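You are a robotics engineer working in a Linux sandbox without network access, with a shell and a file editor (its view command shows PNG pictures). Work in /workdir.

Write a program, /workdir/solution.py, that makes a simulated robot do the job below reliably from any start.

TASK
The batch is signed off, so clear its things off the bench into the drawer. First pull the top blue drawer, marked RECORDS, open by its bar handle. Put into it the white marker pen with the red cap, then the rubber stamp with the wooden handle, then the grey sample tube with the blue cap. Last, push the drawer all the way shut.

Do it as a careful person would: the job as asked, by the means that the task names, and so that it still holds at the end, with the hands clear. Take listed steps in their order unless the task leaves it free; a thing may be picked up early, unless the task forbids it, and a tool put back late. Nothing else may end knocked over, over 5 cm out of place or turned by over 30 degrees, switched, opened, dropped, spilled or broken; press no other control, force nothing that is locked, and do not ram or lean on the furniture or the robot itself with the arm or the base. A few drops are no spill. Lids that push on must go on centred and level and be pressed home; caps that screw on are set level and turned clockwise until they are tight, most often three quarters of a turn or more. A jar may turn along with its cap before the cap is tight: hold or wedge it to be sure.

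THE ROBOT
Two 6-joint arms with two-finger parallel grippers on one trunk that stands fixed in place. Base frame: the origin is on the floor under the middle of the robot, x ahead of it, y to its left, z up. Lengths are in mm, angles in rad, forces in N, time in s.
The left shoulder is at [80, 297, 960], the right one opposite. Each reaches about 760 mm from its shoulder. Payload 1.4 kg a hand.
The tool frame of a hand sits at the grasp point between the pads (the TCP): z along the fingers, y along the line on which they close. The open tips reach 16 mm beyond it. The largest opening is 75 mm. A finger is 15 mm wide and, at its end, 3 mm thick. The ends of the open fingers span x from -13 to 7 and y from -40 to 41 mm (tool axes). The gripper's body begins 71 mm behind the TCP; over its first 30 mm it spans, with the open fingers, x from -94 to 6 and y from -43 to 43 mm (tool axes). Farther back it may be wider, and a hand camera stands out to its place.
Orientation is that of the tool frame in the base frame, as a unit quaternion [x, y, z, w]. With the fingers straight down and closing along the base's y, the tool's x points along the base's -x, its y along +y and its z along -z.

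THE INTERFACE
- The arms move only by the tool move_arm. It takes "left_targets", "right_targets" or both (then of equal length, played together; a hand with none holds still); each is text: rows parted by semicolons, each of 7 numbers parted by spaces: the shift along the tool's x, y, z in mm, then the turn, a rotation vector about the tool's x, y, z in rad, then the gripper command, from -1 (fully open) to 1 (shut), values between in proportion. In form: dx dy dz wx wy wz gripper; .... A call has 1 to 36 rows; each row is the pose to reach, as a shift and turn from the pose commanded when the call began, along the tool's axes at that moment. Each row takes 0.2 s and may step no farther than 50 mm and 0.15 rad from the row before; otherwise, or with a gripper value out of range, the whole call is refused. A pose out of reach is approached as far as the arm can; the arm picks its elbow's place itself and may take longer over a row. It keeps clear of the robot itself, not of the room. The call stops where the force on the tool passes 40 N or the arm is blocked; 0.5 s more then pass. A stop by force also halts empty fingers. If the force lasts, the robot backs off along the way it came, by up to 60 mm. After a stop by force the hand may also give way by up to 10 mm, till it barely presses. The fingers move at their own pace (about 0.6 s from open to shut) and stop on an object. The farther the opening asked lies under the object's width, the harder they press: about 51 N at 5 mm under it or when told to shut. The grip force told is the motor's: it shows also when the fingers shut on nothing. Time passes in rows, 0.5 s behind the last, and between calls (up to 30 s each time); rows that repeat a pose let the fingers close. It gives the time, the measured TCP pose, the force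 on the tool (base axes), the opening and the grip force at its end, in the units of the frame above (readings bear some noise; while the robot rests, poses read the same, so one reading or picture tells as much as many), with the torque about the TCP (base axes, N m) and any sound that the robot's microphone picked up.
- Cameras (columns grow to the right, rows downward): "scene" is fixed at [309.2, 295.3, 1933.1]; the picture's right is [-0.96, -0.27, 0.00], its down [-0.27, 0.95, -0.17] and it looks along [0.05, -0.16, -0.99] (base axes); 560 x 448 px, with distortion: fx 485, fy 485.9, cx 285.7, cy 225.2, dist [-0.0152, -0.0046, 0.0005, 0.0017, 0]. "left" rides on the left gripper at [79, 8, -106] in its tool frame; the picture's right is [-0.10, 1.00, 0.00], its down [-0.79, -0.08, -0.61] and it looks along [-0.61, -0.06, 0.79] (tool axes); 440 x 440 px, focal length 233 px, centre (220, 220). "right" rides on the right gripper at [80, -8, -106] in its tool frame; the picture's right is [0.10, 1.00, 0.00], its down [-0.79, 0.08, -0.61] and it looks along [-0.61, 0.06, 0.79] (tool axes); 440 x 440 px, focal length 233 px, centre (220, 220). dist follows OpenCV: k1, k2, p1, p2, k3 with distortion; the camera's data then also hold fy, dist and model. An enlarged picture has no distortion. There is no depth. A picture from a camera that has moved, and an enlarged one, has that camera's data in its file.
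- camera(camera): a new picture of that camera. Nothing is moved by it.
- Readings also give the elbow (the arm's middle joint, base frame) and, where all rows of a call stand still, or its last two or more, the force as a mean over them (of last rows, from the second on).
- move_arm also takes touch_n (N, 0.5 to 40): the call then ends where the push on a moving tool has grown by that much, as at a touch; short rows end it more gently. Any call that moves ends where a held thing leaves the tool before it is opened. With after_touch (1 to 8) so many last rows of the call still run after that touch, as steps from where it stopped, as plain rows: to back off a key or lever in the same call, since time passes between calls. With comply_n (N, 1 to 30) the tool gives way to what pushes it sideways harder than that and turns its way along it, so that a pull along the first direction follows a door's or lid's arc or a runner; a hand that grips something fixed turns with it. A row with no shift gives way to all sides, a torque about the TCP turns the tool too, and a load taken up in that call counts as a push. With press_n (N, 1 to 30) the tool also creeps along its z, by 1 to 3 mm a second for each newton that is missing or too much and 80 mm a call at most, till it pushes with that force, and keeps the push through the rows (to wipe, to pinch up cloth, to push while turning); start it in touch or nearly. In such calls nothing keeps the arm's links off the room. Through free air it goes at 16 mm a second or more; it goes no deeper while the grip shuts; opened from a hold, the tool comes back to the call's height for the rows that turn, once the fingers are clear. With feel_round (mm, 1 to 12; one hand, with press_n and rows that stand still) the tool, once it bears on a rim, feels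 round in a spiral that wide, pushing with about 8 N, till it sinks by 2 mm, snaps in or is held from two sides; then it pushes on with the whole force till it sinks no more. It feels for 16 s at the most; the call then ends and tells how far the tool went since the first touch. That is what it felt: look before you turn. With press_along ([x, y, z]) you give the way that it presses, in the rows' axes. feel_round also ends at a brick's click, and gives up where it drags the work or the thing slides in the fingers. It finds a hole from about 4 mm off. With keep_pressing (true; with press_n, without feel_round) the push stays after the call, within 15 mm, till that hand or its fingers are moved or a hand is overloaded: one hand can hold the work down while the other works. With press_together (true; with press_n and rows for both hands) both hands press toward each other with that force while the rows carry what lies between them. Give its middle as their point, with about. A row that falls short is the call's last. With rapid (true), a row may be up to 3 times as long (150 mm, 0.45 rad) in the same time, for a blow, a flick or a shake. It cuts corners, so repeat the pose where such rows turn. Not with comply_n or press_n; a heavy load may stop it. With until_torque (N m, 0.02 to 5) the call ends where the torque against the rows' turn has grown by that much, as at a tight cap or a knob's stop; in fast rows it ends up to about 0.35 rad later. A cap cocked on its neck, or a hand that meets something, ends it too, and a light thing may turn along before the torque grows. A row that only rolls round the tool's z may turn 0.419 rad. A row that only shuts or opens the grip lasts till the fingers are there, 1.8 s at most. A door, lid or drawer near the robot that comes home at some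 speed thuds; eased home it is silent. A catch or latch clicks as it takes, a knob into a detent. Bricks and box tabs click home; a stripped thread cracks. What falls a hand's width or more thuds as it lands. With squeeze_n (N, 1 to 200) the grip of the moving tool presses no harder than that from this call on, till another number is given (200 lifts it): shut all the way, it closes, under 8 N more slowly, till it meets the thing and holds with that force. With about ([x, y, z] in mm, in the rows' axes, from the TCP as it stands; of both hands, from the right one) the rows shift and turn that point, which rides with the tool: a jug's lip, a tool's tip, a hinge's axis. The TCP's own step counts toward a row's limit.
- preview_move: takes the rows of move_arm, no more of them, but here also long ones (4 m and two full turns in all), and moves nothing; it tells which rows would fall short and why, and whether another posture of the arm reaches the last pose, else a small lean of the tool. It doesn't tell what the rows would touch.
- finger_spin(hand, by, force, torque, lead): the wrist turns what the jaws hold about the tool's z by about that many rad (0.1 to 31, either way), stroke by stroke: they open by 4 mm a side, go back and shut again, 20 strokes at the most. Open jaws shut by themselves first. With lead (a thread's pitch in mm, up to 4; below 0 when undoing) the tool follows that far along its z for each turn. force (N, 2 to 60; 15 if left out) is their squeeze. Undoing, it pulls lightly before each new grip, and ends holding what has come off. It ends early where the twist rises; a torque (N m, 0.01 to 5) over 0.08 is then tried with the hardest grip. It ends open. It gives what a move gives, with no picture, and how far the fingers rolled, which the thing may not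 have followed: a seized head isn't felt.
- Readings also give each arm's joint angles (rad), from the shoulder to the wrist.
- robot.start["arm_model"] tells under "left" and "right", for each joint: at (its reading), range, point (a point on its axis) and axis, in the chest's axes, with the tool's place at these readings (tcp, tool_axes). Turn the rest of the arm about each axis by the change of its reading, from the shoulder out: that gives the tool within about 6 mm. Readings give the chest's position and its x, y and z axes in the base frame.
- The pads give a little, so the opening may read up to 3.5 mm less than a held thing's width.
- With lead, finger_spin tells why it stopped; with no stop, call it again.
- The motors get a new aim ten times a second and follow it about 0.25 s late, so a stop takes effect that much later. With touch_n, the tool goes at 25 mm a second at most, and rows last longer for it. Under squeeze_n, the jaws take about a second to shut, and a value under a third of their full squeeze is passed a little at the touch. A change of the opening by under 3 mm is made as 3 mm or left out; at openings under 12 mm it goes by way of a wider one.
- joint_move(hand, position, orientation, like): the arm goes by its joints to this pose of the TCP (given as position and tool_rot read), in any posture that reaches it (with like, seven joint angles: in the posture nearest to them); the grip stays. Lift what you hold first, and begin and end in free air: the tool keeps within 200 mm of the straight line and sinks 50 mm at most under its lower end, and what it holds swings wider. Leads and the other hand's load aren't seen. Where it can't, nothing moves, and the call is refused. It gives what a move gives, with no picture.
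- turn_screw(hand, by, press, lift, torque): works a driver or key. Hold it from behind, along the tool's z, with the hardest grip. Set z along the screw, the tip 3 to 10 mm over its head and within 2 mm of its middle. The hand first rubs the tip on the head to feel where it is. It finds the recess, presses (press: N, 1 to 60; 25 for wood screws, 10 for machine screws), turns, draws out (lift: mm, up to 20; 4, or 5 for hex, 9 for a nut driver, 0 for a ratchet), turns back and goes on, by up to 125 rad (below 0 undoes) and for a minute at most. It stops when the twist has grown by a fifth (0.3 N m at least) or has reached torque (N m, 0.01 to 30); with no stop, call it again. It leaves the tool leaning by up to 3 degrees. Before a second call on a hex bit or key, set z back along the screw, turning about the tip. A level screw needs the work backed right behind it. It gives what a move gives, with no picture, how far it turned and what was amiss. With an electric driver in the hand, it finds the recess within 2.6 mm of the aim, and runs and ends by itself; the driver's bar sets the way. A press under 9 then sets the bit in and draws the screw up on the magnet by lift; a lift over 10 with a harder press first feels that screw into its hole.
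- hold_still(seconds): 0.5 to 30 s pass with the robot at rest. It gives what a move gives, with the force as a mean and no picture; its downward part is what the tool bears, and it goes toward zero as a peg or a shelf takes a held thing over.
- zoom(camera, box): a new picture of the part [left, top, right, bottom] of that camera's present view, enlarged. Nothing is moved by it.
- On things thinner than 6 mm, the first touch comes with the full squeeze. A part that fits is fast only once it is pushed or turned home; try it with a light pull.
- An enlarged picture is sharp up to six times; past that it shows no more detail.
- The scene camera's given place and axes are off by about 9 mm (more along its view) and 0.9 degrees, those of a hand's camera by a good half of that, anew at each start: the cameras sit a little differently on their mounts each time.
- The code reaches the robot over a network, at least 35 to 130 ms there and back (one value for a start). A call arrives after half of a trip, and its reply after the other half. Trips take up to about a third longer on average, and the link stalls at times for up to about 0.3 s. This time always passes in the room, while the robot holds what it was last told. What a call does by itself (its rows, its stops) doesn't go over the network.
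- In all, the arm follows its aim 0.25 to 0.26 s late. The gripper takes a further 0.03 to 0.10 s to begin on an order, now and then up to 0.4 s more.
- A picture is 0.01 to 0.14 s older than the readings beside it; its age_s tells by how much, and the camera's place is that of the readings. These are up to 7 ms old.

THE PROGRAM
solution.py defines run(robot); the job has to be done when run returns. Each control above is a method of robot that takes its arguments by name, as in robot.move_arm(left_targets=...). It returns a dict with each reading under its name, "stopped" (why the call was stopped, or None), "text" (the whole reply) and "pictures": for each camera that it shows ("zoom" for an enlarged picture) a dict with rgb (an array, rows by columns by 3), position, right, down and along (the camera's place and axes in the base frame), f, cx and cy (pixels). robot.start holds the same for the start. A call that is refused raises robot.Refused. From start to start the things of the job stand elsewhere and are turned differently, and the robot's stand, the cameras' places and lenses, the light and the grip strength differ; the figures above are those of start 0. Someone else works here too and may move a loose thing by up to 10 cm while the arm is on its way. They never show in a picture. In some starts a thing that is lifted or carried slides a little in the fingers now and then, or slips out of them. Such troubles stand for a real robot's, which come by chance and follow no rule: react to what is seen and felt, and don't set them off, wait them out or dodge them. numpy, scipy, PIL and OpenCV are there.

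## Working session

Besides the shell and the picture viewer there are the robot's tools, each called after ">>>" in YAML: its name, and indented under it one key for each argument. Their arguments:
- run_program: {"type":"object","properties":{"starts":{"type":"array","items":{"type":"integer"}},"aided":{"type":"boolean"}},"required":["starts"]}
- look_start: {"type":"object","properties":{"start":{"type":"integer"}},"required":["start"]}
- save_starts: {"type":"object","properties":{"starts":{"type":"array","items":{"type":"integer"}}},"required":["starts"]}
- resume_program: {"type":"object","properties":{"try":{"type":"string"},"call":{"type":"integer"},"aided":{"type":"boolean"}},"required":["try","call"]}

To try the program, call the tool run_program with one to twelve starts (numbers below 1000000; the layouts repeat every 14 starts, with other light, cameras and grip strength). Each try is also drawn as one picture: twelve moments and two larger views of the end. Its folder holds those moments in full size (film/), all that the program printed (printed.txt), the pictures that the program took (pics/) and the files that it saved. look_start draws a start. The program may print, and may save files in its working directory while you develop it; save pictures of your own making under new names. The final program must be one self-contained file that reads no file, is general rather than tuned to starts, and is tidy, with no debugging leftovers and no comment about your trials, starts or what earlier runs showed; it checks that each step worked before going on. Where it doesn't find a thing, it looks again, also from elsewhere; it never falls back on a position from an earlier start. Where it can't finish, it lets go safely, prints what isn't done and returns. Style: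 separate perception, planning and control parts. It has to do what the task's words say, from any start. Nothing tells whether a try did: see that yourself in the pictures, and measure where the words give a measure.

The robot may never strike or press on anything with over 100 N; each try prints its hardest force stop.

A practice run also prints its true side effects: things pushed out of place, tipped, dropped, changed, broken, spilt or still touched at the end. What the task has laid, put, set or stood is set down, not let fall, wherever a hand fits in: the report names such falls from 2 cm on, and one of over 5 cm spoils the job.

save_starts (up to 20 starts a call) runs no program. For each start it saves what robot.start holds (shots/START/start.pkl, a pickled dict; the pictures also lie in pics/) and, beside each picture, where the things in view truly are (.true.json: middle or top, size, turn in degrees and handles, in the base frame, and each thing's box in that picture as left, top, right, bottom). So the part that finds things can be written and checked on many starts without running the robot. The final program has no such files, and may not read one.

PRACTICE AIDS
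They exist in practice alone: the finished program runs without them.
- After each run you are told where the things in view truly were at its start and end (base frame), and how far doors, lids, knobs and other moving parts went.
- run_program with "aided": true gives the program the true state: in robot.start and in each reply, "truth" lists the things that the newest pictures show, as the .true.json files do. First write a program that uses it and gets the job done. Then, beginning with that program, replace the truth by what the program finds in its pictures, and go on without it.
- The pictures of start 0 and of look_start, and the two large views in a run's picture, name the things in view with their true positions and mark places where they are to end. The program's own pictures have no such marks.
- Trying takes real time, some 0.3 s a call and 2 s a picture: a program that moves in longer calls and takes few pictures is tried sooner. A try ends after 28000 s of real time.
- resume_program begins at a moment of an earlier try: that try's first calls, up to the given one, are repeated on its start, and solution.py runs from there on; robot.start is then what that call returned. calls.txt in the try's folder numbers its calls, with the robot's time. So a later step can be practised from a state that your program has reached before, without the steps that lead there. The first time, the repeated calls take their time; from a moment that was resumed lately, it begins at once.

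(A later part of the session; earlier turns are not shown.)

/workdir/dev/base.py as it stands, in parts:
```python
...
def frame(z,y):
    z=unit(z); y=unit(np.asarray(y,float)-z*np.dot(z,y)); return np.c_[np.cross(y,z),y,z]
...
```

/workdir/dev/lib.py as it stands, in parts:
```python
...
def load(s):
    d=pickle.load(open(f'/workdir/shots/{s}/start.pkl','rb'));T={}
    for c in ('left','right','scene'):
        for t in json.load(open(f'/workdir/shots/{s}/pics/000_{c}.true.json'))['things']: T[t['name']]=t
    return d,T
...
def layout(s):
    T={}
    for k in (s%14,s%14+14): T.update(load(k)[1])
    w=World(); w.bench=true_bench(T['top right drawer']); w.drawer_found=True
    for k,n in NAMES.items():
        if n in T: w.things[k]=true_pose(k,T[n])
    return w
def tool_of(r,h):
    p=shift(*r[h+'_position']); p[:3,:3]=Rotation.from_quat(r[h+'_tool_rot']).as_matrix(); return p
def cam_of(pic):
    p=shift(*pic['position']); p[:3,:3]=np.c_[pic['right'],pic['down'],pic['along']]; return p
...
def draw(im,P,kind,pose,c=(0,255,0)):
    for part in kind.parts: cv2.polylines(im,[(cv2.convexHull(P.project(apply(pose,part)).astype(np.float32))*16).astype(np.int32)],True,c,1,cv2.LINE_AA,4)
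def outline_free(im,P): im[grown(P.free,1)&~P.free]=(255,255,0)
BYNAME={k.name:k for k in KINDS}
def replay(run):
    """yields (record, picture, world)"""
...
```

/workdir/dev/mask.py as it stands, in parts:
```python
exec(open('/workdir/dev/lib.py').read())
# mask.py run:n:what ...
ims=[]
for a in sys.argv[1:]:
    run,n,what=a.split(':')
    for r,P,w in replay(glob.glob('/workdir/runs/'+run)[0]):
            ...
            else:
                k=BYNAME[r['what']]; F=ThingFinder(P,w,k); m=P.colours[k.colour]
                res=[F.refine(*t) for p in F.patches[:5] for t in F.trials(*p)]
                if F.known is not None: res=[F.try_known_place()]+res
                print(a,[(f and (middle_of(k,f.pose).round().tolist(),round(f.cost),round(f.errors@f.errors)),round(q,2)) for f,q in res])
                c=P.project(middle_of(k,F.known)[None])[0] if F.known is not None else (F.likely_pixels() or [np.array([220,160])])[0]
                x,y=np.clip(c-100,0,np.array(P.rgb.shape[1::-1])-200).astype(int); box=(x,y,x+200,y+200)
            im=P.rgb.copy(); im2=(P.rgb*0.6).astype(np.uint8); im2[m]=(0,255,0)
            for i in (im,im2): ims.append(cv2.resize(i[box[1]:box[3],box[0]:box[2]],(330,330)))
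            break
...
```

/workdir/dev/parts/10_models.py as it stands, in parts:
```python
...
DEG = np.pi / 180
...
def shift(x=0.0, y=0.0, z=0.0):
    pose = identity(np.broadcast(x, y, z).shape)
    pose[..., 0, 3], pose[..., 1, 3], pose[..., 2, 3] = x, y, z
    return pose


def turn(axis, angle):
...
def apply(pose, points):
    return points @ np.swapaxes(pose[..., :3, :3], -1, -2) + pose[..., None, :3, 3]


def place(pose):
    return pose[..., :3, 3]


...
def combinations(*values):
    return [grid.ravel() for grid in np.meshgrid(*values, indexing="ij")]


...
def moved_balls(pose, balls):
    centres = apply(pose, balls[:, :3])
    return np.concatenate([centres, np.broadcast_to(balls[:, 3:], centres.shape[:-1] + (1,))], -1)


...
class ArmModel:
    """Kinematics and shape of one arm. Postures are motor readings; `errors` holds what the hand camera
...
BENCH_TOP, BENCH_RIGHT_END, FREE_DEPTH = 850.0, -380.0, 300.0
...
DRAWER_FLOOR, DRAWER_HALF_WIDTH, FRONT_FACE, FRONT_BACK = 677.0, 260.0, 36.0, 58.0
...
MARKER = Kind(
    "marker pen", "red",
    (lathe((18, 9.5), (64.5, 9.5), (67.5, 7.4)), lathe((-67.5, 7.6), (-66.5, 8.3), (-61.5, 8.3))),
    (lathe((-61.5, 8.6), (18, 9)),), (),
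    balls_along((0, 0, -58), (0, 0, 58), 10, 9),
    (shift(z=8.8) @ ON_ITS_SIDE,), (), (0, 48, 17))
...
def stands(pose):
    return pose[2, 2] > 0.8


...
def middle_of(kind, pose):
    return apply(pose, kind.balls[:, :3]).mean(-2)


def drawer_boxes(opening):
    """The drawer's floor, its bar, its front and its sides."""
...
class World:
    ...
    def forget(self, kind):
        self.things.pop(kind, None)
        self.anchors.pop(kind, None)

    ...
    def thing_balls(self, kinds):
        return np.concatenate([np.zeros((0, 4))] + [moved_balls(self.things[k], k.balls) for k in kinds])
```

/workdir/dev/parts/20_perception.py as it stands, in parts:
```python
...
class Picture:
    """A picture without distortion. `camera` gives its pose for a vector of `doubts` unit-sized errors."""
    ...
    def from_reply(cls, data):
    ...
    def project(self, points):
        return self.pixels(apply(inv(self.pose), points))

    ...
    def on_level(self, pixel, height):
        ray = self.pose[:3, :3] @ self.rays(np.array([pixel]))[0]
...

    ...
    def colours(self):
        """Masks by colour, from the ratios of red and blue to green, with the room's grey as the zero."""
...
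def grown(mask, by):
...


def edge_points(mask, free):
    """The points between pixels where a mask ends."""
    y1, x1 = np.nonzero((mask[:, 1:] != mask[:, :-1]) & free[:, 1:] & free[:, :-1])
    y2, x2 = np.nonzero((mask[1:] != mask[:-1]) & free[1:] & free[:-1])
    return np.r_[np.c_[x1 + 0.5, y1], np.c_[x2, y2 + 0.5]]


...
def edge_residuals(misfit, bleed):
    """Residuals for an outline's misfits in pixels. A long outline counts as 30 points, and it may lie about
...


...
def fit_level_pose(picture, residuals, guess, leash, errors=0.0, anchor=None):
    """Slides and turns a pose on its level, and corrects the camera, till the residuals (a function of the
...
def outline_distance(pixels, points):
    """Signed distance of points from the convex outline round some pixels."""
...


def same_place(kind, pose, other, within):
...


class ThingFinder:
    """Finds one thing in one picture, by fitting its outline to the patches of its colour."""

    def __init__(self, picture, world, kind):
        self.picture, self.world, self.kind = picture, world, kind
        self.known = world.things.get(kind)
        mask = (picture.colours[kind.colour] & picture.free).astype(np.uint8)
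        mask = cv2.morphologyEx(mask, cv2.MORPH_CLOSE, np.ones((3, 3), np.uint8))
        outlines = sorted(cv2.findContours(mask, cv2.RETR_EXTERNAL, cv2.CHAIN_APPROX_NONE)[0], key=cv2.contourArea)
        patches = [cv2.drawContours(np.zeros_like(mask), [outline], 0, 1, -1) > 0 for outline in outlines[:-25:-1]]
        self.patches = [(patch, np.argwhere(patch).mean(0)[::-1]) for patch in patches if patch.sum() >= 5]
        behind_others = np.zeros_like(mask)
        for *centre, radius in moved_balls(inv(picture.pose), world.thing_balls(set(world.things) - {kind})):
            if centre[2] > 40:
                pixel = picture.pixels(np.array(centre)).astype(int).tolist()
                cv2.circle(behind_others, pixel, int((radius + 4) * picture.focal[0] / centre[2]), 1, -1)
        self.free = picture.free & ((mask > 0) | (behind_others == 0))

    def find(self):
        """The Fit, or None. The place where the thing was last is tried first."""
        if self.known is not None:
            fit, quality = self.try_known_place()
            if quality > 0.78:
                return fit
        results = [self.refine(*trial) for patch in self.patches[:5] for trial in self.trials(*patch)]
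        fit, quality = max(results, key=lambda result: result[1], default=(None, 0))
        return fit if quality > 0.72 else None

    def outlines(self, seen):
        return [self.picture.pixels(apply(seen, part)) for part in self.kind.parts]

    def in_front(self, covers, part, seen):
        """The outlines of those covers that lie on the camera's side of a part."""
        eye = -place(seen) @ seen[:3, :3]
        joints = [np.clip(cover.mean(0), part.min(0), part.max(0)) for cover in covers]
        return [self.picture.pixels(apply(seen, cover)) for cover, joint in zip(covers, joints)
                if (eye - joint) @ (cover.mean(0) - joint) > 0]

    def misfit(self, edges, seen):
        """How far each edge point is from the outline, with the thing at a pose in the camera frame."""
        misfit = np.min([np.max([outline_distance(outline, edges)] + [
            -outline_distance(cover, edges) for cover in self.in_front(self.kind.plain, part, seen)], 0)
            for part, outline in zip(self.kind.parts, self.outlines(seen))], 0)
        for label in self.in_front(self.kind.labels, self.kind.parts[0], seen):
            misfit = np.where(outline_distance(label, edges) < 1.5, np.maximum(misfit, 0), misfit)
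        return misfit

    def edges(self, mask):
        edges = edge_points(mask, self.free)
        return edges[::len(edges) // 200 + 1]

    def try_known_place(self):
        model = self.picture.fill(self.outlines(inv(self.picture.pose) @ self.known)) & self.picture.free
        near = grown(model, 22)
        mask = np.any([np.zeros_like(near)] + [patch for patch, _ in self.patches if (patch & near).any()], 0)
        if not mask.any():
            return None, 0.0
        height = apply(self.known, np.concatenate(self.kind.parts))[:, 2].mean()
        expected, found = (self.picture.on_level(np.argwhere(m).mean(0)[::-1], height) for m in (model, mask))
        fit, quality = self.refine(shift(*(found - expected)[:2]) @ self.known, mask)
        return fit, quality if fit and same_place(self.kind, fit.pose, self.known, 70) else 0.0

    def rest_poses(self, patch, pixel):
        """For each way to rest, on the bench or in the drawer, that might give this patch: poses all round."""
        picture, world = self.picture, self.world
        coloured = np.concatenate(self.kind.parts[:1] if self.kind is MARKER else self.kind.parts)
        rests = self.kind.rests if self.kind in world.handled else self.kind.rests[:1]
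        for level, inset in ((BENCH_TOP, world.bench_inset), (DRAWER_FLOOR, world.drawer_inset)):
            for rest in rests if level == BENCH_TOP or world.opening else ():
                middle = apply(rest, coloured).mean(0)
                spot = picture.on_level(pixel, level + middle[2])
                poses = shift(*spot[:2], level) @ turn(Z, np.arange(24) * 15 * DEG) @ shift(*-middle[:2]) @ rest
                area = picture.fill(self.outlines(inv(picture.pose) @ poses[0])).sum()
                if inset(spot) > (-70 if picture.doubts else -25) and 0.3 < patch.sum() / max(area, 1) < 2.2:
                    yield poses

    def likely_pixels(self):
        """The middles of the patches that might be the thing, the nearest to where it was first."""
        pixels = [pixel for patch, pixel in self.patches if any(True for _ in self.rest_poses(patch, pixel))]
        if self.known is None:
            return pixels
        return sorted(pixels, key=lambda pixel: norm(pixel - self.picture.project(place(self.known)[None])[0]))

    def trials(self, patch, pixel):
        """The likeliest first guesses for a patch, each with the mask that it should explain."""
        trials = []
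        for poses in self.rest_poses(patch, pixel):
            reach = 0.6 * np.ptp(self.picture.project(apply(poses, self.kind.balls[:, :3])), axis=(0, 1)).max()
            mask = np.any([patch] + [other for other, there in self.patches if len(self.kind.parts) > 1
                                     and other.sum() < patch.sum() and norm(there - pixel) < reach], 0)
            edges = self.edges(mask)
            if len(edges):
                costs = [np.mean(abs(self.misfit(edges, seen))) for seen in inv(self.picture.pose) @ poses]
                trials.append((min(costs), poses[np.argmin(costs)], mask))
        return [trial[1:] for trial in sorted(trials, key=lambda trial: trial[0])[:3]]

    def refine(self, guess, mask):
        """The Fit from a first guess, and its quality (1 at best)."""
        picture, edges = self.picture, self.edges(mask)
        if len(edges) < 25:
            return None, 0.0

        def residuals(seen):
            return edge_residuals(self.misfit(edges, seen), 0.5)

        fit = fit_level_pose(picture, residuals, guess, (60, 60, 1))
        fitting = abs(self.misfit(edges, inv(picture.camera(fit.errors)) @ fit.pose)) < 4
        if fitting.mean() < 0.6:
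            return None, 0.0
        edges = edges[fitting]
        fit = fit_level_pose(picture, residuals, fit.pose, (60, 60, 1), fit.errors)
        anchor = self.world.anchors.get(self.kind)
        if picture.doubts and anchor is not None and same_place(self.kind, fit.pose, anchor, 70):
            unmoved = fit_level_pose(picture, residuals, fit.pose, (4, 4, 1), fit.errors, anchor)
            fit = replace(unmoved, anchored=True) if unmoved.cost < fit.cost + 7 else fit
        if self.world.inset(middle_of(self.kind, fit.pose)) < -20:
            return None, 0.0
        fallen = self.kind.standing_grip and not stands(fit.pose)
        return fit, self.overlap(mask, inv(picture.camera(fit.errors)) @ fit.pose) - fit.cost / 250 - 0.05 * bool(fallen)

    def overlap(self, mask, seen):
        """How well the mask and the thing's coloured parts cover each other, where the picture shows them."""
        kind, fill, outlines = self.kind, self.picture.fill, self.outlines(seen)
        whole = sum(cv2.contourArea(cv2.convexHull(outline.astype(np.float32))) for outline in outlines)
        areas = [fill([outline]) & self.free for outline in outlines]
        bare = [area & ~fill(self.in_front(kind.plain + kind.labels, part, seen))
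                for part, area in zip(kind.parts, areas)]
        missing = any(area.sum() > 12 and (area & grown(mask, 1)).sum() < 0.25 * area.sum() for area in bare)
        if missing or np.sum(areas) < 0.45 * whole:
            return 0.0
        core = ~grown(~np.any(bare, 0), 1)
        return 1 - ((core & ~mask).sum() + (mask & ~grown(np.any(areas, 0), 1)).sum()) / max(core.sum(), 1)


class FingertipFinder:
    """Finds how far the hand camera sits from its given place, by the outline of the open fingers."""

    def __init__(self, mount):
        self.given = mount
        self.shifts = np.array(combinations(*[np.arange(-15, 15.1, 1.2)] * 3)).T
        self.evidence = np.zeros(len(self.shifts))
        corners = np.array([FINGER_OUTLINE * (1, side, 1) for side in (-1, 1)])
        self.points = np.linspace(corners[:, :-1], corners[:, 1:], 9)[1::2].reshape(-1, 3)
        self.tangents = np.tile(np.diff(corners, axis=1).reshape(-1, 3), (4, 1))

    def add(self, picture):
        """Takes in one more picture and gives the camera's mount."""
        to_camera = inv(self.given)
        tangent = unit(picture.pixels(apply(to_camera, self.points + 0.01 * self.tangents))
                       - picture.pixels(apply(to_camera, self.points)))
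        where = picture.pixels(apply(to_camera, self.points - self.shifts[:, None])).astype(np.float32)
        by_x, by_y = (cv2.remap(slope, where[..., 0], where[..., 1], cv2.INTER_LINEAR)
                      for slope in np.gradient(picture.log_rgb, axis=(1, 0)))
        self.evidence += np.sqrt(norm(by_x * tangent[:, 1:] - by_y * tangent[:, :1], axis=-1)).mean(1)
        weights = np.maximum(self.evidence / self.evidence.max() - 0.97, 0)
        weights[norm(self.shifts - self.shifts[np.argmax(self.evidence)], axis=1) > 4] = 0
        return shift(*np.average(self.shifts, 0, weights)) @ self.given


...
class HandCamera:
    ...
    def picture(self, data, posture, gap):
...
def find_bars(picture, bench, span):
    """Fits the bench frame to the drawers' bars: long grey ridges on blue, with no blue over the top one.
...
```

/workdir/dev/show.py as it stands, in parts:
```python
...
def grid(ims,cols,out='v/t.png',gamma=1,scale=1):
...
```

View /workdir/v/t.png

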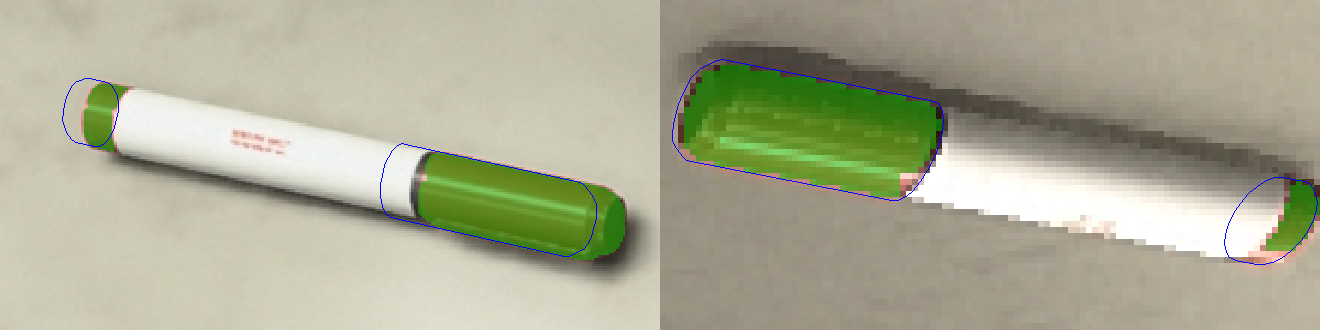

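```bash
cd /workdir && python3 - <<'E'
p='dev/parts/20_perception.py'; s=open(p).read()
old=s[s.index('    def try_known_place(self)'):s.index('    def rest_poses(')]
new='''    def bare_areas(self, seen):
        """Where the picture should show each coloured part."""
        kind, fill = self.kind, self.picture.fill
        return [fill([outline]) & self.free & ~fill(self.in_front(kind.plain + kind.labels, part, seen))
                for part, outline in zip(kind.parts, self.outlines(seen))]

    def centred(self, pose, mask):
        """The pose, slid on its level so that what shows of the thing has the same middle as the mask."""
        model = np.any(self.bare_areas(inv(self.picture.pose) @ pose), 0)
        if not model.any():
            return pose
        height = apply(pose, np.concatenate(self.kind.parts))[:, 2].mean()
        expected, found = (self.picture.on_level(np.argwhere(m).mean(0)[::-1], height) for m in (model, mask))
        return shift(*np.clip(found - expected, -40, 40)[:2]) @ pose

    def try_known_place(self):
        near = grown(np.any(self.bare_areas(inv(self.picture.pose) @ self.known), 0), 22)
        mask = np.any([np.zeros_like(near)] + [patch for patch, _ in self.patches if (patch & near).any()], 0)
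        fit, quality = self.refine(self.known, mask)
        return fit, quality if fit and same_place(self.kind, fit.pose, self.known, 70) else 0.0

'''
s=s.replace(old,new)
s=s.replace("fit = fit_level_pose(picture, residuals, guess, (60, 60, 1))","fit = fit_level_pose(picture, residuals, self.centred(guess, mask), (60, 60, 1))")
s=s.replace("middle = apply(rest, coloured).mean(0)","middle = apply(rest, (coloured.min(0) + coloured.max(0))[None] / 2)[0]")
old=s[s.index('        kind, fill, outlines = self.kind, self.picture.fill'):s.index('        missing = any(')]
new='''        outlines, bare = self.outlines(seen), self.bare_areas(seen)
        whole = sum(cv2.contourArea(cv2.convexHull(outline.astype(np.float32))) for outline in outlines)
        areas = [self.picture.fill([outline]) & self.free for outline in outlines]
'''
s=s.replace(old,new)
open(p,'w').write(s)
E
cat > dev/reg.py <<'E'
exec(open('/workdir/dev/lib.py').read())
# reg.py [-f] runprefix... : all unhandled kinds on all recorded pictures, against the layout's true places
args=sys.argv[1:]; forget='-f' in args; args=[a for a in args if a!='-f']
tot=dict(hit=0,miss=0,false=0,part=0); Q=[]; t0=time.time(); bad=[]
for run in sorted(sum((glob.glob('/workdir/runs/%s*'%a) for a in args),[])):
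    s=int(run.split('start')[1]); L=layout(s); done=set(); off=None
    recs=list(replay(run))
    for r,P,w in recs[::-1]:
        if w.drawer_found: off=w.bench@inv(L.bench); break
    for r,P,w in recs:
        if r['what']=='bars':
            if not forget:
                f=find_bars(P,r['frame'],r['span'])
                if f is None: print(run[14:],r['n'],'bars missed, span',r['span'])
            continue
        k=BYNAME[r['what']]
        if k not in L.things or (r['n'],k) in done: continue
        done.add((r['n'],k))
        truth=off@L.things[k]
        if k in w.handled: 
            if r['result'] is None: continue
            truth=r['result']
        if forget: w.forget(k)
        F=ThingFinder(P,w,k); seen=inv(P.pose)@truth
        whole=sum(cv2.contourArea(cv2.convexHull(o.astype(np.float32))) for o in F.outlines(seen))
        vis=sum((P.fill([o])&F.free).sum() for o in F.outlines(seen))/max(whole,1) if place(seen)[2]>30 else 0
        f=F.find(); name='%s:%d:%s'%(run[14:],r['n'],k.name.split()[-1] if k is not MARKER else 'marker')
        if f and same_place(k,f.pose,truth,35): tot['hit']+=1; Q.append((F.overlap(np.any([p for p,_ in F.patches if (p&grown(np.any(F.bare_areas(inv(P.camera(f.errors))@f.pose),0),2)).any()],0),inv(P.camera(f.errors))@f.pose),f.cost,f.errors@f.errors))
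        elif f: tot['false']+=1; print(name,'FALSE',middle_of(k,f.pose),middle_of(k,truth),'vis%.2f c%.0f e%.0f'%(vis,f.cost,f.errors@f.errors))
        elif vis>0.8: tot['miss']+=1; print(name,'miss vis%.2f'%vis)
        else: tot['part']+=1
print(tot,'%.0fs'%(time.time()-t0)); print('overlap,cost,e pct 1 10 50 90 99\n',np.percentile(Q,[1,10,50,90,99],axis=0).T)
E
python3 dev/reg.py 015 & python3 dev/reg.py -f 015 > /tmp/f.txt; wait; cat /tmp/f.txt
```

```text
015_start17:13:marker FALSE [399.11 437.08 858.8 ] [356.22 414.43 858.8 ] vis1.05 c4 e1
015_start17:14:marker FALSE [399.08 435.29 858.8 ] [356.22 414.43 858.8 ] vis0.82 c3 e0
015_start17:15:marker FALSE [400.32 435.61 858.8 ] [356.22 414.43 858.8 ] vis0.78 c3 e0
015_start21:12:tube miss vis1.02
015_start21:13:tube miss vis1.02
015_start24:2:marker FALSE [438.   807.48 858.8 ] [412.45 832.18 858.8 ] vis1.07 c7 e0
015_start24:3:stamp FALSE [497.06 598.15 874.6 ] [470.87 622.3  874.6 ] vis1.04 c2 e0
015_start24:4:tube FALSE [383.33 732.17 898.5 ] [357.6  756.07 898.5 ] vis0.89 c2 e0
015_start24:9:marker FALSE [438.02 807.46 858.8 ] [412.45 832.18 858.8 ] vis1.07 c7 e0
015_start24:10:stamp FALSE [497.07 598.14 874.6 ] [470.87 622.3  874.6 ] vis1.04 c2 e0
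015_start24:11:tube FALSE [383.32 732.15 898.5 ] [357.6  756.07 898.5 ] vis0.89 c2 e0
015_start24:12:marker FALSE [438.41 806.43 858.8 ] [412.45 832.18 858.8 ] vis1.11 c2 e0
015_start24:13:marker FALSE [440.68 808.22 858.8 ] [412.45 832.18 858.8 ] vis0.97 c2 e1
015_start24:13:tube FALSE [385.12 731.77 898.5 ] [357.6  756.07 898.5 ] vis0.77 c2 e0
015_start24:14:stamp miss vis0.91
015_start24:14:marker FALSE [439.14 807.93 858.8 ] [412.45 832.18 858.8 ] vis0.97 c2 e0
015_start24:14:tube FALSE [384.93 731.58 898.5 ] [357.6  756.07 898.5 ] vis0.67 c2 e0
015_start24:15:marker FALSE [438.29 808.29 858.8 ] [412.45 832.18 858.8 ] vis0.97 c3 e0
015_start24:16:stamp FALSE [497.04 598.09 874.6 ] [470.87 622.3  874.6 ] vis1.04 c2 e0
015_start24:18:stamp FALSE [497.84 596.92 874.6 ] [470.87 622.3  874.6 ] vis1.04 c3 e0
015_start24:18:marker FALSE [439.08 807.83 858.8 ] [412.45 832.18 858.8 ] vis1.08 c2 e0
015_start24:19:marker FALSE [438.87 807.7  858.8 ] [412.45 832.18 858.8 ] vis1.07 c2 e0
015_start24:20:marker FALSE [437.41 807.43 858.8 ] [412.45 832.18 858.8 ] vis1.06 c4 e0
015_start24:22:stamp FALSE [497.07 598.14 874.6 ] [470.87 622.3  874.6 ] vis1.04 c2 e0
015_start24:25:stamp FALSE [497.7  598.98 874.6 ] [470.87 622.3  874.6 ] vis1.04 c2 e0
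015_start24:26:stamp FALSE [498.17 598.54 874.6 ] [470.87 622.3  874.6 ] vis0.97 c2 e0
015_start25:24:stamp miss vis0.98
015_start25:27:stamp miss vis1.03
{'hit': 128, 'miss': 5, 'false': 23, 'part': 86} 28s
overlap,cost,e pct 1 10 50 90 99
 [[ 0.91  0.95  0.99  1.    1.  ]
 [ 1.01  1.38  3.01 10.53 15.36]
 [ 0.    0.    0.23  1.96 22.15]]
015_start17:12:stamp miss vis1.10
015_start17:13:marker FALSE [398.96 437.06 858.8 ] [356.22 414.43 858.8 ] vis1.05 c4 e1
015_start17:14:marker FALSE [395.73 432.02 858.8 ] [356.22 414.43 858.8 ] vis0.82 c3 e1
015_start17:15:marker FALSE [400.41 433.38 858.8 ] [356.22 414.43 858.8 ] vis0.78 c2 e0
015_start17:19:stamp miss vis1.08
015_start21:12:tube miss vis1.02
015_start21:13:tube miss vis1.02
015_start21:15:marker miss vis1.07
015_start21:18:stamp FALSE [466.03 478.7  874.6 ] [439.41 502.36 874.6 ] vis1.07 c2 e1
015_start21:23:tube FALSE [266.3  526.81 898.5 ] [238.08 557.17 898.5 ] vis1.07 c2 e1
015_start23:21:stamp miss vis1.07
015_start24:2:marker FALSE [438.   807.48 858.8 ] [412.45 832.18 858.8 ] vis1.07 c7 e0
015_start24:3:stamp FALSE [497.06 598.15 874.6 ] [470.87 622.3  874.6 ] vis1.04 c2 e0
015_start24:4:tube FALSE [383.33 732.17 898.5 ] [357.6  756.07 898.5 ] vis0.89 c2 e0
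015_start24:9:marker FALSE [438.02 807.46 858.8 ] [412.45 832.18 858.8 ] vis1.07 c7 e0
015_start24:10:stamp FALSE [497.07 598.14 874.6 ] [470.87 622.3  874.6 ] vis1.04 c2 e0
015_start24:11:tube FALSE [383.32 732.14 898.5 ] [357.6  756.07 898.5 ] vis0.89 c2 e0
015_start24:12:marker FALSE [438.48 803.64 858.8 ] [412.45 832.18 858.8 ] vis1.11 c2 e0
015_start24:13:marker FALSE [447.26 809.77 858.8 ] [412.45 832.18 858.8 ] vis0.97 c2 e0
015_start24:13:tube FALSE [385.63 731.53 898.5 ] [357.6  756.07 898.5 ] vis0.77 c2 e0
015_start24:14:stamp miss vis0.91
015_start24:14:marker FALSE [439.5  808.22 858.8 ] [412.45 832.18 858.8 ] vis0.97 c2 e0
015_start24:14:tube FALSE [385.7  730.88 898.5 ] [357.6  756.07 898.5 ] vis0.67 c2 e0
015_start24:15:marker miss vis0.97
015_start24:16:stamp FALSE [497.03 598.09 874.6 ] [470.87 622.3  874.6 ] vis1.04 c2 e0
015_start24:18:stamp FALSE [498.68 595.68 874.6 ] [470.87 622.3  874.6 ] vis1.04 c3 e0
015_start24:18:marker FALSE [439.35 807.94 858.8 ] [412.45 832.18 858.8 ] vis1.08 c2 e0
015_start24:19:marker miss vis1.07
015_start24:22:stamp FALSE [497.07 598.15 874.6 ] [470.87 622.3  874.6 ] vis1.04 c2 e0
015_start24:24:tube FALSE [392.9  658.14 898.5 ] [390.47 709.53 898.5 ] vis1.17 c4 e1
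015_start24:24:stamp miss vis1.10
015_start24:26:stamp FALSE [498.28 600.15 874.6 ] [470.87 622.3  874.6 ] vis0.97 c2 e1
015_start25:12:marker FALSE [433.67 809.5  858.8 ] [402.29 825.39 858.8 ] vis1.02 c2 e1
015_start25:24:stamp miss vis0.98
015_start25:25:stamp miss vis1.04
015_start25:26:stamp miss vis1.04
015_start25:27:stamp miss vis1.03
{'hit': 117, 'miss': 14, 'false': 23, 'part': 88} 24s
overlap,cost,e pct 1 10 50 90 99
 [[ 0.91  0.95  0.99  1.    1.  ]
 [ 1.01  1.27  2.67  9.65 13.3 ]
 [ 0.    0.    0.17  1.61  3.81]]
```

```bash
cd /workdir && python3 - <<'E'
p='dev/mask.py'; s=open(p).read()
s=s.replace("for a in sys.argv[1:]:\n","forget='-f' in sys.argv\nfor a in [a for a in sys.argv[1:] if a!='-f']:\n")
s=s.replace("k=BYNAME[r['what']]; F=ThingFinder(P,w,k); m=P.colours[k.colour]","k=BYNAME[r['what']]; known=w.things.get(k)\n                if forget: w.forget(k)\n                F=ThingFinder(P,w,k); m=P.colours[k.colour]")
s=s.replace("c=P.project(middle_of(k,F.known)[None])[0] if F.known is not None else","c=P.project(middle_of(k,known)[None])[0] if known is not None else")
s=s.replace("im2[m]=(0,255,0)","im2[m]=(0,160,0); outline_free(im2,P)\n            if what!='bars':\n                for f,q in res[:2]:\n                    if f: draw(im2,replace(P,camera=lambda e,c=P.camera(f.errors):c,doubts=0),k,f.pose,(255,0,255))")
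s=s.replace("round(q,2))","round(float(q),2))")
s=s.replace("for i in (im,im2)","for i in (im2,)")
open(p,'w').write(s)
p='dev/reg.py'; s=open(p).read()
s=s.replace("""        if w.drawer_found: off=w.bench@inv(L.bench); break
""","""        if w.drawer_found: off=w.bench@inv(L.bench); break
    for r,P,w in recs:
        ds=[place(w.things[k])-place(L.things[k]) for k in w.things if k in L.things]
        if len(ds)>1: off=shift(*np.mean(ds,0)[:2]); break
""")
open(p,'w').write(s)
E
python3 dev/mask.py -f 015_start17:12:stamp 015_start17:19:stamp 015_start21:15:marker 015_start23:21:stamp 015_start24:15:marker 015_start24:19:marker 015_start24:14:stamp 015_start21:12:tube
```

```text
015_start17:12:stamp [(([498.0, 365.0, 875.0], 11, 1), 0.69)]
015_start17:19:stamp [(([496.0, 364.0, 875.0], 18, 1), 0.64)]
015_start21:15:marker [(([475.0, 52.0, 686.0], 6, 4), -0.02)]
015_start23:21:stamp [(([677.0, 233.0, 875.0], 17, 6), 0.43)]
015_start24:15:marker [(([353.0, 819.0, 859.0], 2, 0), -0.01)]
015_start24:19:marker [(([363.0, 827.0, 859.0], 3, 1), -0.01)]
015_start24:14:stamp [(([672.0, 603.0, 702.0], 10, 0), 0.35)]
015_start21:12:tube []
```

View /workdir/v/t.png

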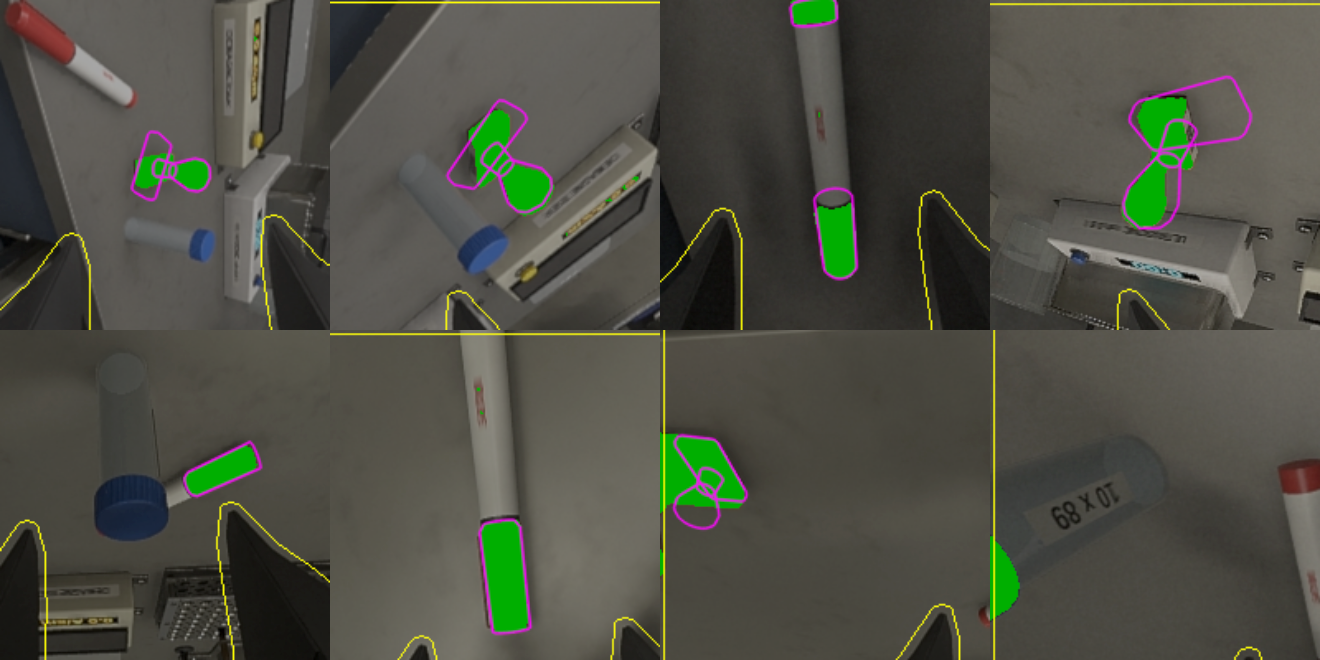

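```bash
cd /workdir && python3 - <<'E'
p='dev/parts/20_perception.py'; s=open(p).read()
i=s.index('class ThingFinder'); j=s.index('class FingertipFinder')
s=s[:i]+'''class ThingFinder:
    """Finds one thing in one picture, by fitting its outline to the patches of its colour.
    `seen` stands for a pose of the thing in the camera frame."""

    def __init__(self, picture, world, kind):
        self.picture, self.world, self.kind = picture, world, kind
        self.known, self.to_camera = world.things.get(kind), inv(picture.pose)
        mask = (picture.colours[kind.colour] & picture.free).astype(np.uint8)
        mask = cv2.morphologyEx(mask, cv2.MORPH_CLOSE, np.ones((3, 3), np.uint8))
        outlines = sorted(cv2.findContours(mask, cv2.RETR_EXTERNAL, cv2.CHAIN_APPROX_NONE)[0], key=cv2.contourArea)
        patches = [cv2.drawContours(np.zeros_like(mask), [outline], 0, 1, -1) > 0 for outline in outlines[:-25:-1]]
        self.patches = np.array([patch for patch in patches if patch.sum() >= 5], bool).reshape(-1, *mask.shape)
        self.middles = np.reshape([middle_pixel(patch) for patch in self.patches], (-1, 2))
        behind_others = np.zeros_like(mask)
        for *centre, radius in moved_balls(self.to_camera, world.thing_balls(set(world.things) - {kind})):
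            if centre[2] > 20:
                pixel = picture.pixels(np.array(centre)).astype(int).tolist()
                cv2.circle(behind_others, pixel, int((radius + 4) * picture.focal[0] / centre[2]), 1, -1)
        self.free = picture.free & ((mask > 0) | (behind_others == 0))

    def find(self):
        """The Fit, or None. The place where the thing was last is tried first."""
        best, best_quality = None, 0.75
        if self.known is not None:
            fit, quality = self.refine(self.known, 28)
            if quality > 0.8 and same_place(self.kind, fit.pose, self.known, 70):
                return fit
        for patch, pixel in zip(self.patches[:5], self.middles):
            for guess in self.guesses(patch, pixel):
                fit, quality = self.refine(guess, 18)
                if quality > best_quality:
                    best, best_quality = fit, quality
                if quality > 0.95:
                    break
        return best

    def likely_pixels(self):
        """The middles of the patches that might be the thing, the nearest to where it was first."""
        pixels = [pixel for patch, pixel in zip(self.patches, self.middles) if self.rest_poses(patch, pixel)]
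        if self.known is None:
            return pixels
        return sorted(pixels, key=lambda pixel: norm(pixel - self.picture.project(place(self.known)[None])[0]))

    def outlines(self, seen):
        return [self.picture.pixels(apply(seen, part)) for part in self.kind.parts]

    def in_front(self, covers, part, seen):
        """The outlines of those covers that lie on the camera's side of a part."""
        eye = -place(seen) @ seen[:3, :3]
        joints = [np.clip(cover.mean(0), part.min(0), part.max(0)) for cover in covers]
        return [self.picture.pixels(apply(seen, cover)) for cover, joint in zip(covers, joints)
                if (eye - joint) @ (cover.mean(0) - joint) > 0]

    def bare_areas(self, seen):
        """Where the picture should show each coloured part."""
        kind, fill = self.kind, self.picture.fill
        return [fill([outline]) & self.free & ~fill(self.in_front(kind.plain + kind.labels, part, seen))
                for part, outline in zip(kind.parts, self.outlines(seen))]

    def misfit(self, edges, seen):
        """How far each edge point lies outside the outline."""
        misfit = np.inf
        for part, outline in zip(self.kind.parts, self.outlines(seen)):
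            hidden = [-outline_distance(cover, edges) for cover in self.in_front(self.kind.plain, part, seen)]
            misfit = np.minimum(misfit, np.max([outline_distance(outline, edges)] + hidden, 0))
        for label in self.in_front(self.kind.labels, self.kind.parts[0], seen):
            misfit = np.where(outline_distance(label, edges) < 1.5, np.maximum(misfit, 0), misfit)
        return misfit

    def patches_near(self, seen, reach):
        """The mask of all patches whose middles lie within so many mm of the coloured parts."""
        apart = np.min([outline_distance(outline, self.middles) for outline in self.outlines(seen)], 0)
        return self.patches[apart < reach * self.picture.focal[0] / norm(place(seen))].any(0)

    def centred(self, pose, mask):
        """The pose, slid on its level so that what shows of the thing has the same middle as the mask."""
        model = np.any(self.bare_areas(self.to_camera @ pose), 0)
        if not (model.any() and mask.any()):
            return pose
        height = apply(pose, np.concatenate(self.kind.parts))[:, 2].mean()
        expected, found = (self.picture.on_level(middle_pixel(area), height) for area in (model, mask))
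        return shift(*np.clip(found - expected, -40, 40)[:2]) @ pose

    def rest_poses(self, patch, pixel):
        """For each way to rest, on the bench or in the drawer, that might give this patch: poses all round."""
        picture, world, result = self.picture, self.world, []
        coloured = np.concatenate(self.kind.parts[:1] if self.kind is MARKER else self.kind.parts)
        rests = self.kind.rests if self.kind in world.handled else self.kind.rests[:1]
        for level, inset in ((BENCH_TOP, world.bench_inset), (DRAWER_FLOOR, world.drawer_inset)):
            for rest in rests if level == BENCH_TOP or world.opening else ():
                middle = apply(rest, (coloured.min(0) + coloured.max(0))[None] / 2)[0]
                spot = picture.on_level(pixel, level + middle[2])
                poses = shift(*spot[:2], level) @ turn(Z, np.arange(24) * 15 * DEG) @ shift(*-middle[:2]) @ rest
                area = picture.fill(self.outlines(self.to_camera @ poses[0])).sum()
                if inset(spot) > (-70 if picture.doubts else -25) and 0.25 < patch.sum() / max(area, 1) < 2.5:
                    result.append(poses)
        return result

    def guesses(self, patch, pixel):
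        """The likeliest poses for a patch."""
        def likeness(pose):
            mask = self.patches_near(self.to_camera @ pose, 18)
            model = np.any(self.bare_areas(self.to_camera @ self.centred(pose, mask)), 0)
            return np.count_nonzero(model & mask) / max(np.count_nonzero(model | mask), 1) * mask.sum() / patch.sum()

        peaks = []
        for poses in self.rest_poses(patch, pixel):
            score = np.array([likeness(pose) for pose in poses])
            peak = (score >= np.roll(score, 1)) & (score >= np.roll(score, -1)) & (score > 0.3)
            peaks += sorted(zip(score[peak], poses[peak]), key=lambda item: -item[0])[:3]
        return [pose for _, pose in sorted(peaks, key=lambda item: -item[0])[:5]]

    def refine(self, guess, reach):
        """The Fit from a first guess that is up to `reach` off, and its quality (1 at best)."""
        picture, mask = self.picture, self.patches_near(self.to_camera @ guess, reach)
        edges = edge_points(mask, self.free)
        edges = edges[::len(edges) // 200 + 1]
        if len(edges) < 25:
            return None, 0.0

        def residuals(seen):
            return edge_residuals(self.misfit(edges, seen), 0.5)

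        fit = fit_level_pose(picture, residuals, self.centred(guess, mask), (60, 60, 1))
        fitting = abs(self.misfit(edges, inv(picture.camera(fit.errors)) @ fit.pose)) < 4
        if fitting.mean() < 0.6:
            return None, 0.0
        edges = edges[fitting]
        fit = fit_level_pose(picture, residuals, fit.pose, (60, 60, 1), fit.errors)
        anchor = self.world.anchors.get(self.kind)
        if picture.doubts and anchor is not None and same_place(self.kind, fit.pose, anchor, 70):
            unmoved = fit_level_pose(picture, residuals, fit.pose, (4, 4, 1), fit.errors, anchor)
            fit = replace(unmoved, anchored=True) if unmoved.cost < fit.cost + 7 else fit
        if self.world.inset(middle_of(self.kind, fit.pose)) < -20 or fit.errors @ fit.errors > 30:
            return None, 0.0
        fallen = self.kind.standing_grip and not stands(fit.pose)
        return fit, self.overlap(inv(picture.camera(fit.errors)) @ fit.pose) - fit.cost / 250 - 0.05 * bool(fallen)

    def overlap(self, seen):
        """How well the patches and the thing's coloured parts cover each other, where the picture shows them."""
        outlines, bare, mask = self.outlines(seen), self.bare_areas(seen), self.patches_near(seen, 6)
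        whole = sum(cv2.contourArea(cv2.convexHull(outline.astype(np.float32))) for outline in outlines)
        areas = [self.picture.fill([outline]) & self.free for outline in outlines]
        missing = any(area.sum() > 12 and (area & grown(mask, 1)).sum() < 0.25 * area.sum() for area in bare)
        if missing or np.sum(areas) < 0.45 * whole:
            return 0.0
        core = ~grown(~np.any(bare, 0), 1)
        return 1 - ((core & ~mask).sum() + (mask & ~grown(np.any(areas, 0), 1)).sum()) / max(core.sum(), 1)


'''+s[j:]
s=s.replace('''def edge_points(mask, free):''','''def middle_pixel(mask):
    moments = cv2.moments(mask.view(np.uint8))
    return np.array([moments["m10"], moments["m01"]]) / moments["m00"]


def edge_points(mask, free):''')
open(p,'w').write(s)
p='dev/reg.py'; s=open(p).read()
i=s.index("Q.append((F.overlap("); j=s.index(",f.cost,f.errors@f.errors))\n        elif f:")
s=s[:i]+"Q.append((F.overlap(inv(P.camera(f.errors))@f.pose)"+s[j:]
open(p,'w').write(s)
p='dev/mask.py'; s=open(p).read()
s=s.replace("res=[F.refine(*t) for p in F.patches[:5] for t in F.trials(*p)]","res=sorted([F.refine(g,18) for p in zip(F.patches[:5],F.middles) for g in F.guesses(*p)],key=lambda r:-r[1])[:3]")
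s=s.replace("F.try_known_place()","F.refine(F.known,28)")
open(p,'w').write(s)
E
python3 dev/reg.py 015 & python3 dev/reg.py -f 015 > /tmp/f.txt; wait; cat /tmp/f.txt
```

```text
015_start17:13:marker FALSE [399.11 437.08 858.8 ] [360.41 400.3  858.8 ] vis1.05 c4 e1
015_start17:14:marker FALSE [399.08 435.29 858.8 ] [360.41 400.3  858.8 ] vis0.95 c3 e0
015_start17:15:marker FALSE [400.32 435.61 858.8 ] [360.41 400.3  858.8 ] vis0.92 c3 e0
015_start25:24:stamp miss vis1.05
015_start25:25:stamp miss vis1.04
015_start25:26:stamp miss vis1.04
015_start25:27:stamp miss vis1.03
{'hit': 146, 'miss': 4, 'false': 3, 'part': 89} 35s
overlap,cost,e pct 1 10 50 90 99
 [[ 0.91  0.96  0.99  1.    1.  ]
 [ 1.02  1.41  2.63  8.51 13.27]
 [ 0.    0.    0.2   1.58  4.77]]
015_start17:12:marker FALSE [286.97 392.35 858.8 ] [360.41 400.3  858.8 ] vis1.07 c4 e0
015_start17:13:marker FALSE [398.96 437.06 858.8 ] [360.41 400.3  858.8 ] vis1.05 c4 e1
015_start17:14:marker FALSE [395.73 432.02 858.8 ] [360.41 400.3  858.8 ] vis0.95 c3 e1
015_start17:15:marker FALSE [400.41 433.38 858.8 ] [360.41 400.3  858.8 ] vis0.92 c2 e0
015_start23:24:stamp FALSE [765.63 183.3  874.6 ] [731.21 200.42 874.6 ] vis1.13 c5 e0
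015_start24:24:tube FALSE [400.21 657.43 898.5 ] [390.47 709.53 898.5 ] vis1.17 c4 e1
015_start25:24:stamp miss vis1.05
015_start25:25:stamp miss vis1.04
015_start25:26:stamp miss vis1.04
015_start25:27:stamp miss vis1.03
015_start27:12:marker FALSE [147.14 800.49 858.8 ] [206.81 751.84 858.8 ] vis1.05 c5 e2
015_start27:14:marker FALSE [349.02 226.67 685.8 ] [395.23 165.11 685.8 ] vis1.06 c5 e1
{'hit': 140, 'miss': 4, 'false': 8, 'part': 90} 35s
overlap,cost,e pct 1 10 50 90 99
 [[ 0.91  0.96  1.    1.    1.  ]
 [ 1.01  1.34  2.36  8.41 13.28]
 [ 0.    0.    0.17  1.1   3.46]]
```

```bash
cd /workdir && for d in runs/01[345]*; do grep -B1 -A5 'push_home' $d/log.txt | grep -E 'slide|push_home|3.5\)' | sed -E 's/\(\[[^]]*\],3.5\)//; s/gap.*//; s/\((right|left)[^)]*\)//; s/slide_drawer|glide|True//g; s/ +/ /g' | tr -d '\n'; echo; done | grep .; sed -n '96,125p' runs/014_start24/log.txt | cut -c1-140
```

```text
 -> opening 32.9 lag[-1.3 -3. 1.5]  push_home-> opening -8.6 lag[-7.6 -9.3 1.5]  -> lag[-2.3 -4.8 0.9]  -> lag[-7.6 -9.3 1.5] 
 -> opening 32.5 lag[ 0.3 -3.9 1.1]  push_home-> opening -9.6 lag[-6.5 -9.1 0. ]  -> lag[-1.8 -4.4 -0.1]  -> lag[-6.5 -9.1 0. ] 
 -> opening 32.3 lag[-6.3 2.8 0.9]  push_home-> opening 0.0 lag[0. 0. 0.]  -> lag[-13. -3.9 1.6]  ->False lag[0. 0. 0.] 
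 -> opening 36.0 lag[-5.8 -2.9 -2.3]  push_home-> opening -2.8 lag[-12.9 -10.3 -2.5]  -> lag[-7.4 -5.2 -2.2]  -> lag[-12.9 -10.3 -2.5] 
 -> opening 39.1 lag[-4.2 -9.1 -1.1]  push_home-> opening -8.4 lag[ -2.3 -18.4 -1.2]  -> lag[ -2.8 -10.7 -0.1]  -> lag[ -2.3 -11.3 -0.8]  -> lag[ -2.3 -18.4 -1.2] 
 -> opening 33.4 lag[-7.2 2.1 0.6]  push_home-> opening -1.6 lag[0. 0. 0.]  -> lag[-12.5 -1.5 1. ]  ->False lag[0. 0. 0.] 
 -> opening 39.7 lag[-5.7 -8.1 0.3]  push_home-> opening -2.8 lag[-10.3 -13.4 0.4]  -> lag[-5. -8.5 1.2]  -> lag[-10.3 -13.4 0.4] 
 -> opening 40.9 lag[-6.5 -9.1 0.3]  push_home-> opening -4.5 lag[-14.3 -18.6 -0.8]  -> lag[ -8. -10.5 -1.3]  -> lag[ -8.9 -13.8 -0.4]  -> lag[-14.3 -18.6 -0.8] 
 -> opening 40.2 lag[-7.9 -6.5 -0.3]  push_home-> opening -2.0 lag[-13.2 -10.9 -1. ]  -> lag[-8. -6.1 -0.7]  -> lag[-13.2 -10.9 -1. ] 
 -> opening 34.3 lag[ 2.1 -8.4 0.4]  push_home-> opening -6.4 lag[ 2.5 -9.2 0.4]  -> lag[ 2.5 -9.2 0.4]  ->False lag[ 2.5 -9.2 0.4] 
 -> opening 32.3 lag[-1.3 -1.9 -2. ]  push_home-> opening -5.2 lag[ -5.6 -11.1 -3.2]  -> lag[-2.8 -2.9 -2.7]  -> lag[ -5.6 -11.1 -3.2] 
 -> opening 38.6 lag[-5.8 -6.5 -0.1]  push_home-> opening -3.3 lag[-11. -11.6 -0.4]  -> lag[-5.3 -7.2 0.7]  -> lag[-11. -11.6 -0.4] 
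  take(left,G(marker pen s2.6 gap75 tilt24))->False  [0.0s]
   glide([388. 810. 879.])->True lag[ 0.5 -1.6  4.1] gap75.0 t102 [0.0s]
   lower_onto([388. 810. 873.],12)->True lag[-2.   0.7  1.1] gap75.0 t105 [0.0s]
    glide([388. 810. 873.])->True lag[ 1.3 -1.5 10.5] gap75.0 t103 [0.0s]
    glide([388. 810. 868.])->True lag[ 1.3 -1.3 15.2] gap75.0 t104 [0.0s]
   shut(25)->None lag[-1.1 -0.3  1.4] gap15.9 t109 [0.0s]
   glide([383. 807. 908.])->False lag[0. 0. 0.] gap0.0 t111 [0.0s]
    STOP stopped in row 5 (left hand): the held thing left the tool; the commanded pose is now the measured one [] [4.4, 9.7, 1.8] [384.3 81
   glide([388. 810. 890.])->True lag[0.5 3.7 1.8] gap0.0 t112 [0.0s]
  glide([372. 802. 931.])->True lag[-1.9 -1.8 -3.7] gap74.9 t116 [0.0s]
  confirm(left,marker pen)->True  [0.6s]
   look_over(left,arr,marker pen,arr)->True  [0.6s]
    go(left,arr)->True [ 351.  718. 1054.] lag[-0.8 -0.2 -1.3] gap74.9 t120 [0.1s]
    look(left,marker pen)->True  [0.5s]
     #21 sample tube [394. 716. 898.] h1 c4 e0.1 jump[-0.2 -0.7 -0. ]
     #21 marker pen [434. 787. 859.] h172 c6 e2.1 NEW jump[-0.3 -0.1  3.9]
 look_from_above(<generator object Job.stow.<lo)->None  [0.3s]
  #22 marker pen [435. 789. 859.] h172 c7 e0.0
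  #23 rubber stamp [497. 598. 875.] h-56 c3 e0.0
 move_once(marker pen)->None  [6.3s]
  park(right)->None  [0.0s]
  confirm(left,marker pen)->True  [1.3s]
   look_over(left,arr,marker pen,arr)->True  [1.3s]
    go(left,arr)->True [ 348.  709. 1020.] lag[-0.1 -1.7 -3.6] gap74.9 t122 [0.0s]
    look(left,marker pen)->False  [0.6s]
     #25 sample tube [392. 716. 898.] h3 c2 e0.4 jump[-0.4 -1.6 -1.6]
    go(left,arr)->True [ 281.  707. 1052.] lag[-2.4 -2.6 -4. ] gap74.9 t125 [0.0s]
    look(left,marker pen)->True  [0.6s]
     #26 sample tube [394. 715. 898.] h5 c2 e0.1 jump[-1.1  0.1 -0.1]
     #26 marker pen [435. 788. 859.] h172 c3 e0.3 jump[ 0.5 -0.3 -1.3]
```

```bash
cd /workdir && cat > /tmp/a.py <<'E'
exec(open('/workdir/dev/lib.py').read())
ims=[]
for run in ['015_start17','015_start21','015_start23','015_start24','015_start25','015_start27']:
    run='/workdir/runs/'+run
    w=[w for r,P,w in replay(run) if w.opening][0]
    fs=sorted(glob.glob(run+'/pics/*_scene.png')); f=fs[4] if len(fs)>4 else fs[-1]
    d=json.load(open(f[:-4]+'.json')); d['rgb']=cv2.imread(f)[...,::-1].copy(); P=Picture.from_reply(d)
    im=P.rgb.copy(); m=P.colours['cabinet']; im[m]=im[m]//2+(0,0,120)
    b=drawer_boxes(w.opening)[2]; C=apply(w.bench,np.array(combinations(b[:2],b[2:4],b[4:])).T)
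    for u in P.project(C): cv2.circle(im,tuple(int(v) for v in u),1,(0,255,0),-1)
    c=P.project(C).mean(0); x,y=np.clip(c-160,0,(240,128)).astype(int); ims.append(im[y:y+320,x:x+320]); print(f[-14:],w.opening)
grid(ims,3,out='/workdir/v/t.png',gamma=.7,scale=1.5)
# arm-arm distance at the stop
d,_=load(13); A={h:ArmModel(h,inv(tool_of(d,h))@cam_of(d['pictures'][h])) for h in('left','right')}
R=json.load(open(sorted(glob.glob('/workdir/runs/015_start27/pics/*_left.json'))[-1])); print(list(R))
E
python3 /tmp/a.py; grep -A2 'shut_drawer' runs/015_start27/log.txt; tail -2 runs/015_start27/log.txt
```

```text
/083_scene.png 334.7657007677018
/090_scene.png 267.7698206001586
/048_scene.png 218.10184810992774
/076_scene.png 330.36393460054205
/065_scene.png 329.8477095568115
/078_scene.png 320.4080998691917
['position', 'right', 'down', 'along', 'f', 'cx', 'cy', 'age_s']
shut_drawer()->EXC  [0.5s]
 park(left)->None  [0.2s]
  go(left,arr)->True [ 152.   46. 1000.] lag[-0.   0.1 -0.1] gap74.7 t196 [0.1s]
left errors [-0.2 -0.6  1.1 -0.6 -2.8  5.6] [ 2.9 -9.8  0.4] mount [-3.  -0.6 -4.2]
right errors [-0.6 -0.8  1.6  3.3 -0.6 -1.2] [10.3  6.2  2.3] mount [-4.2  4.2  6.6]
```

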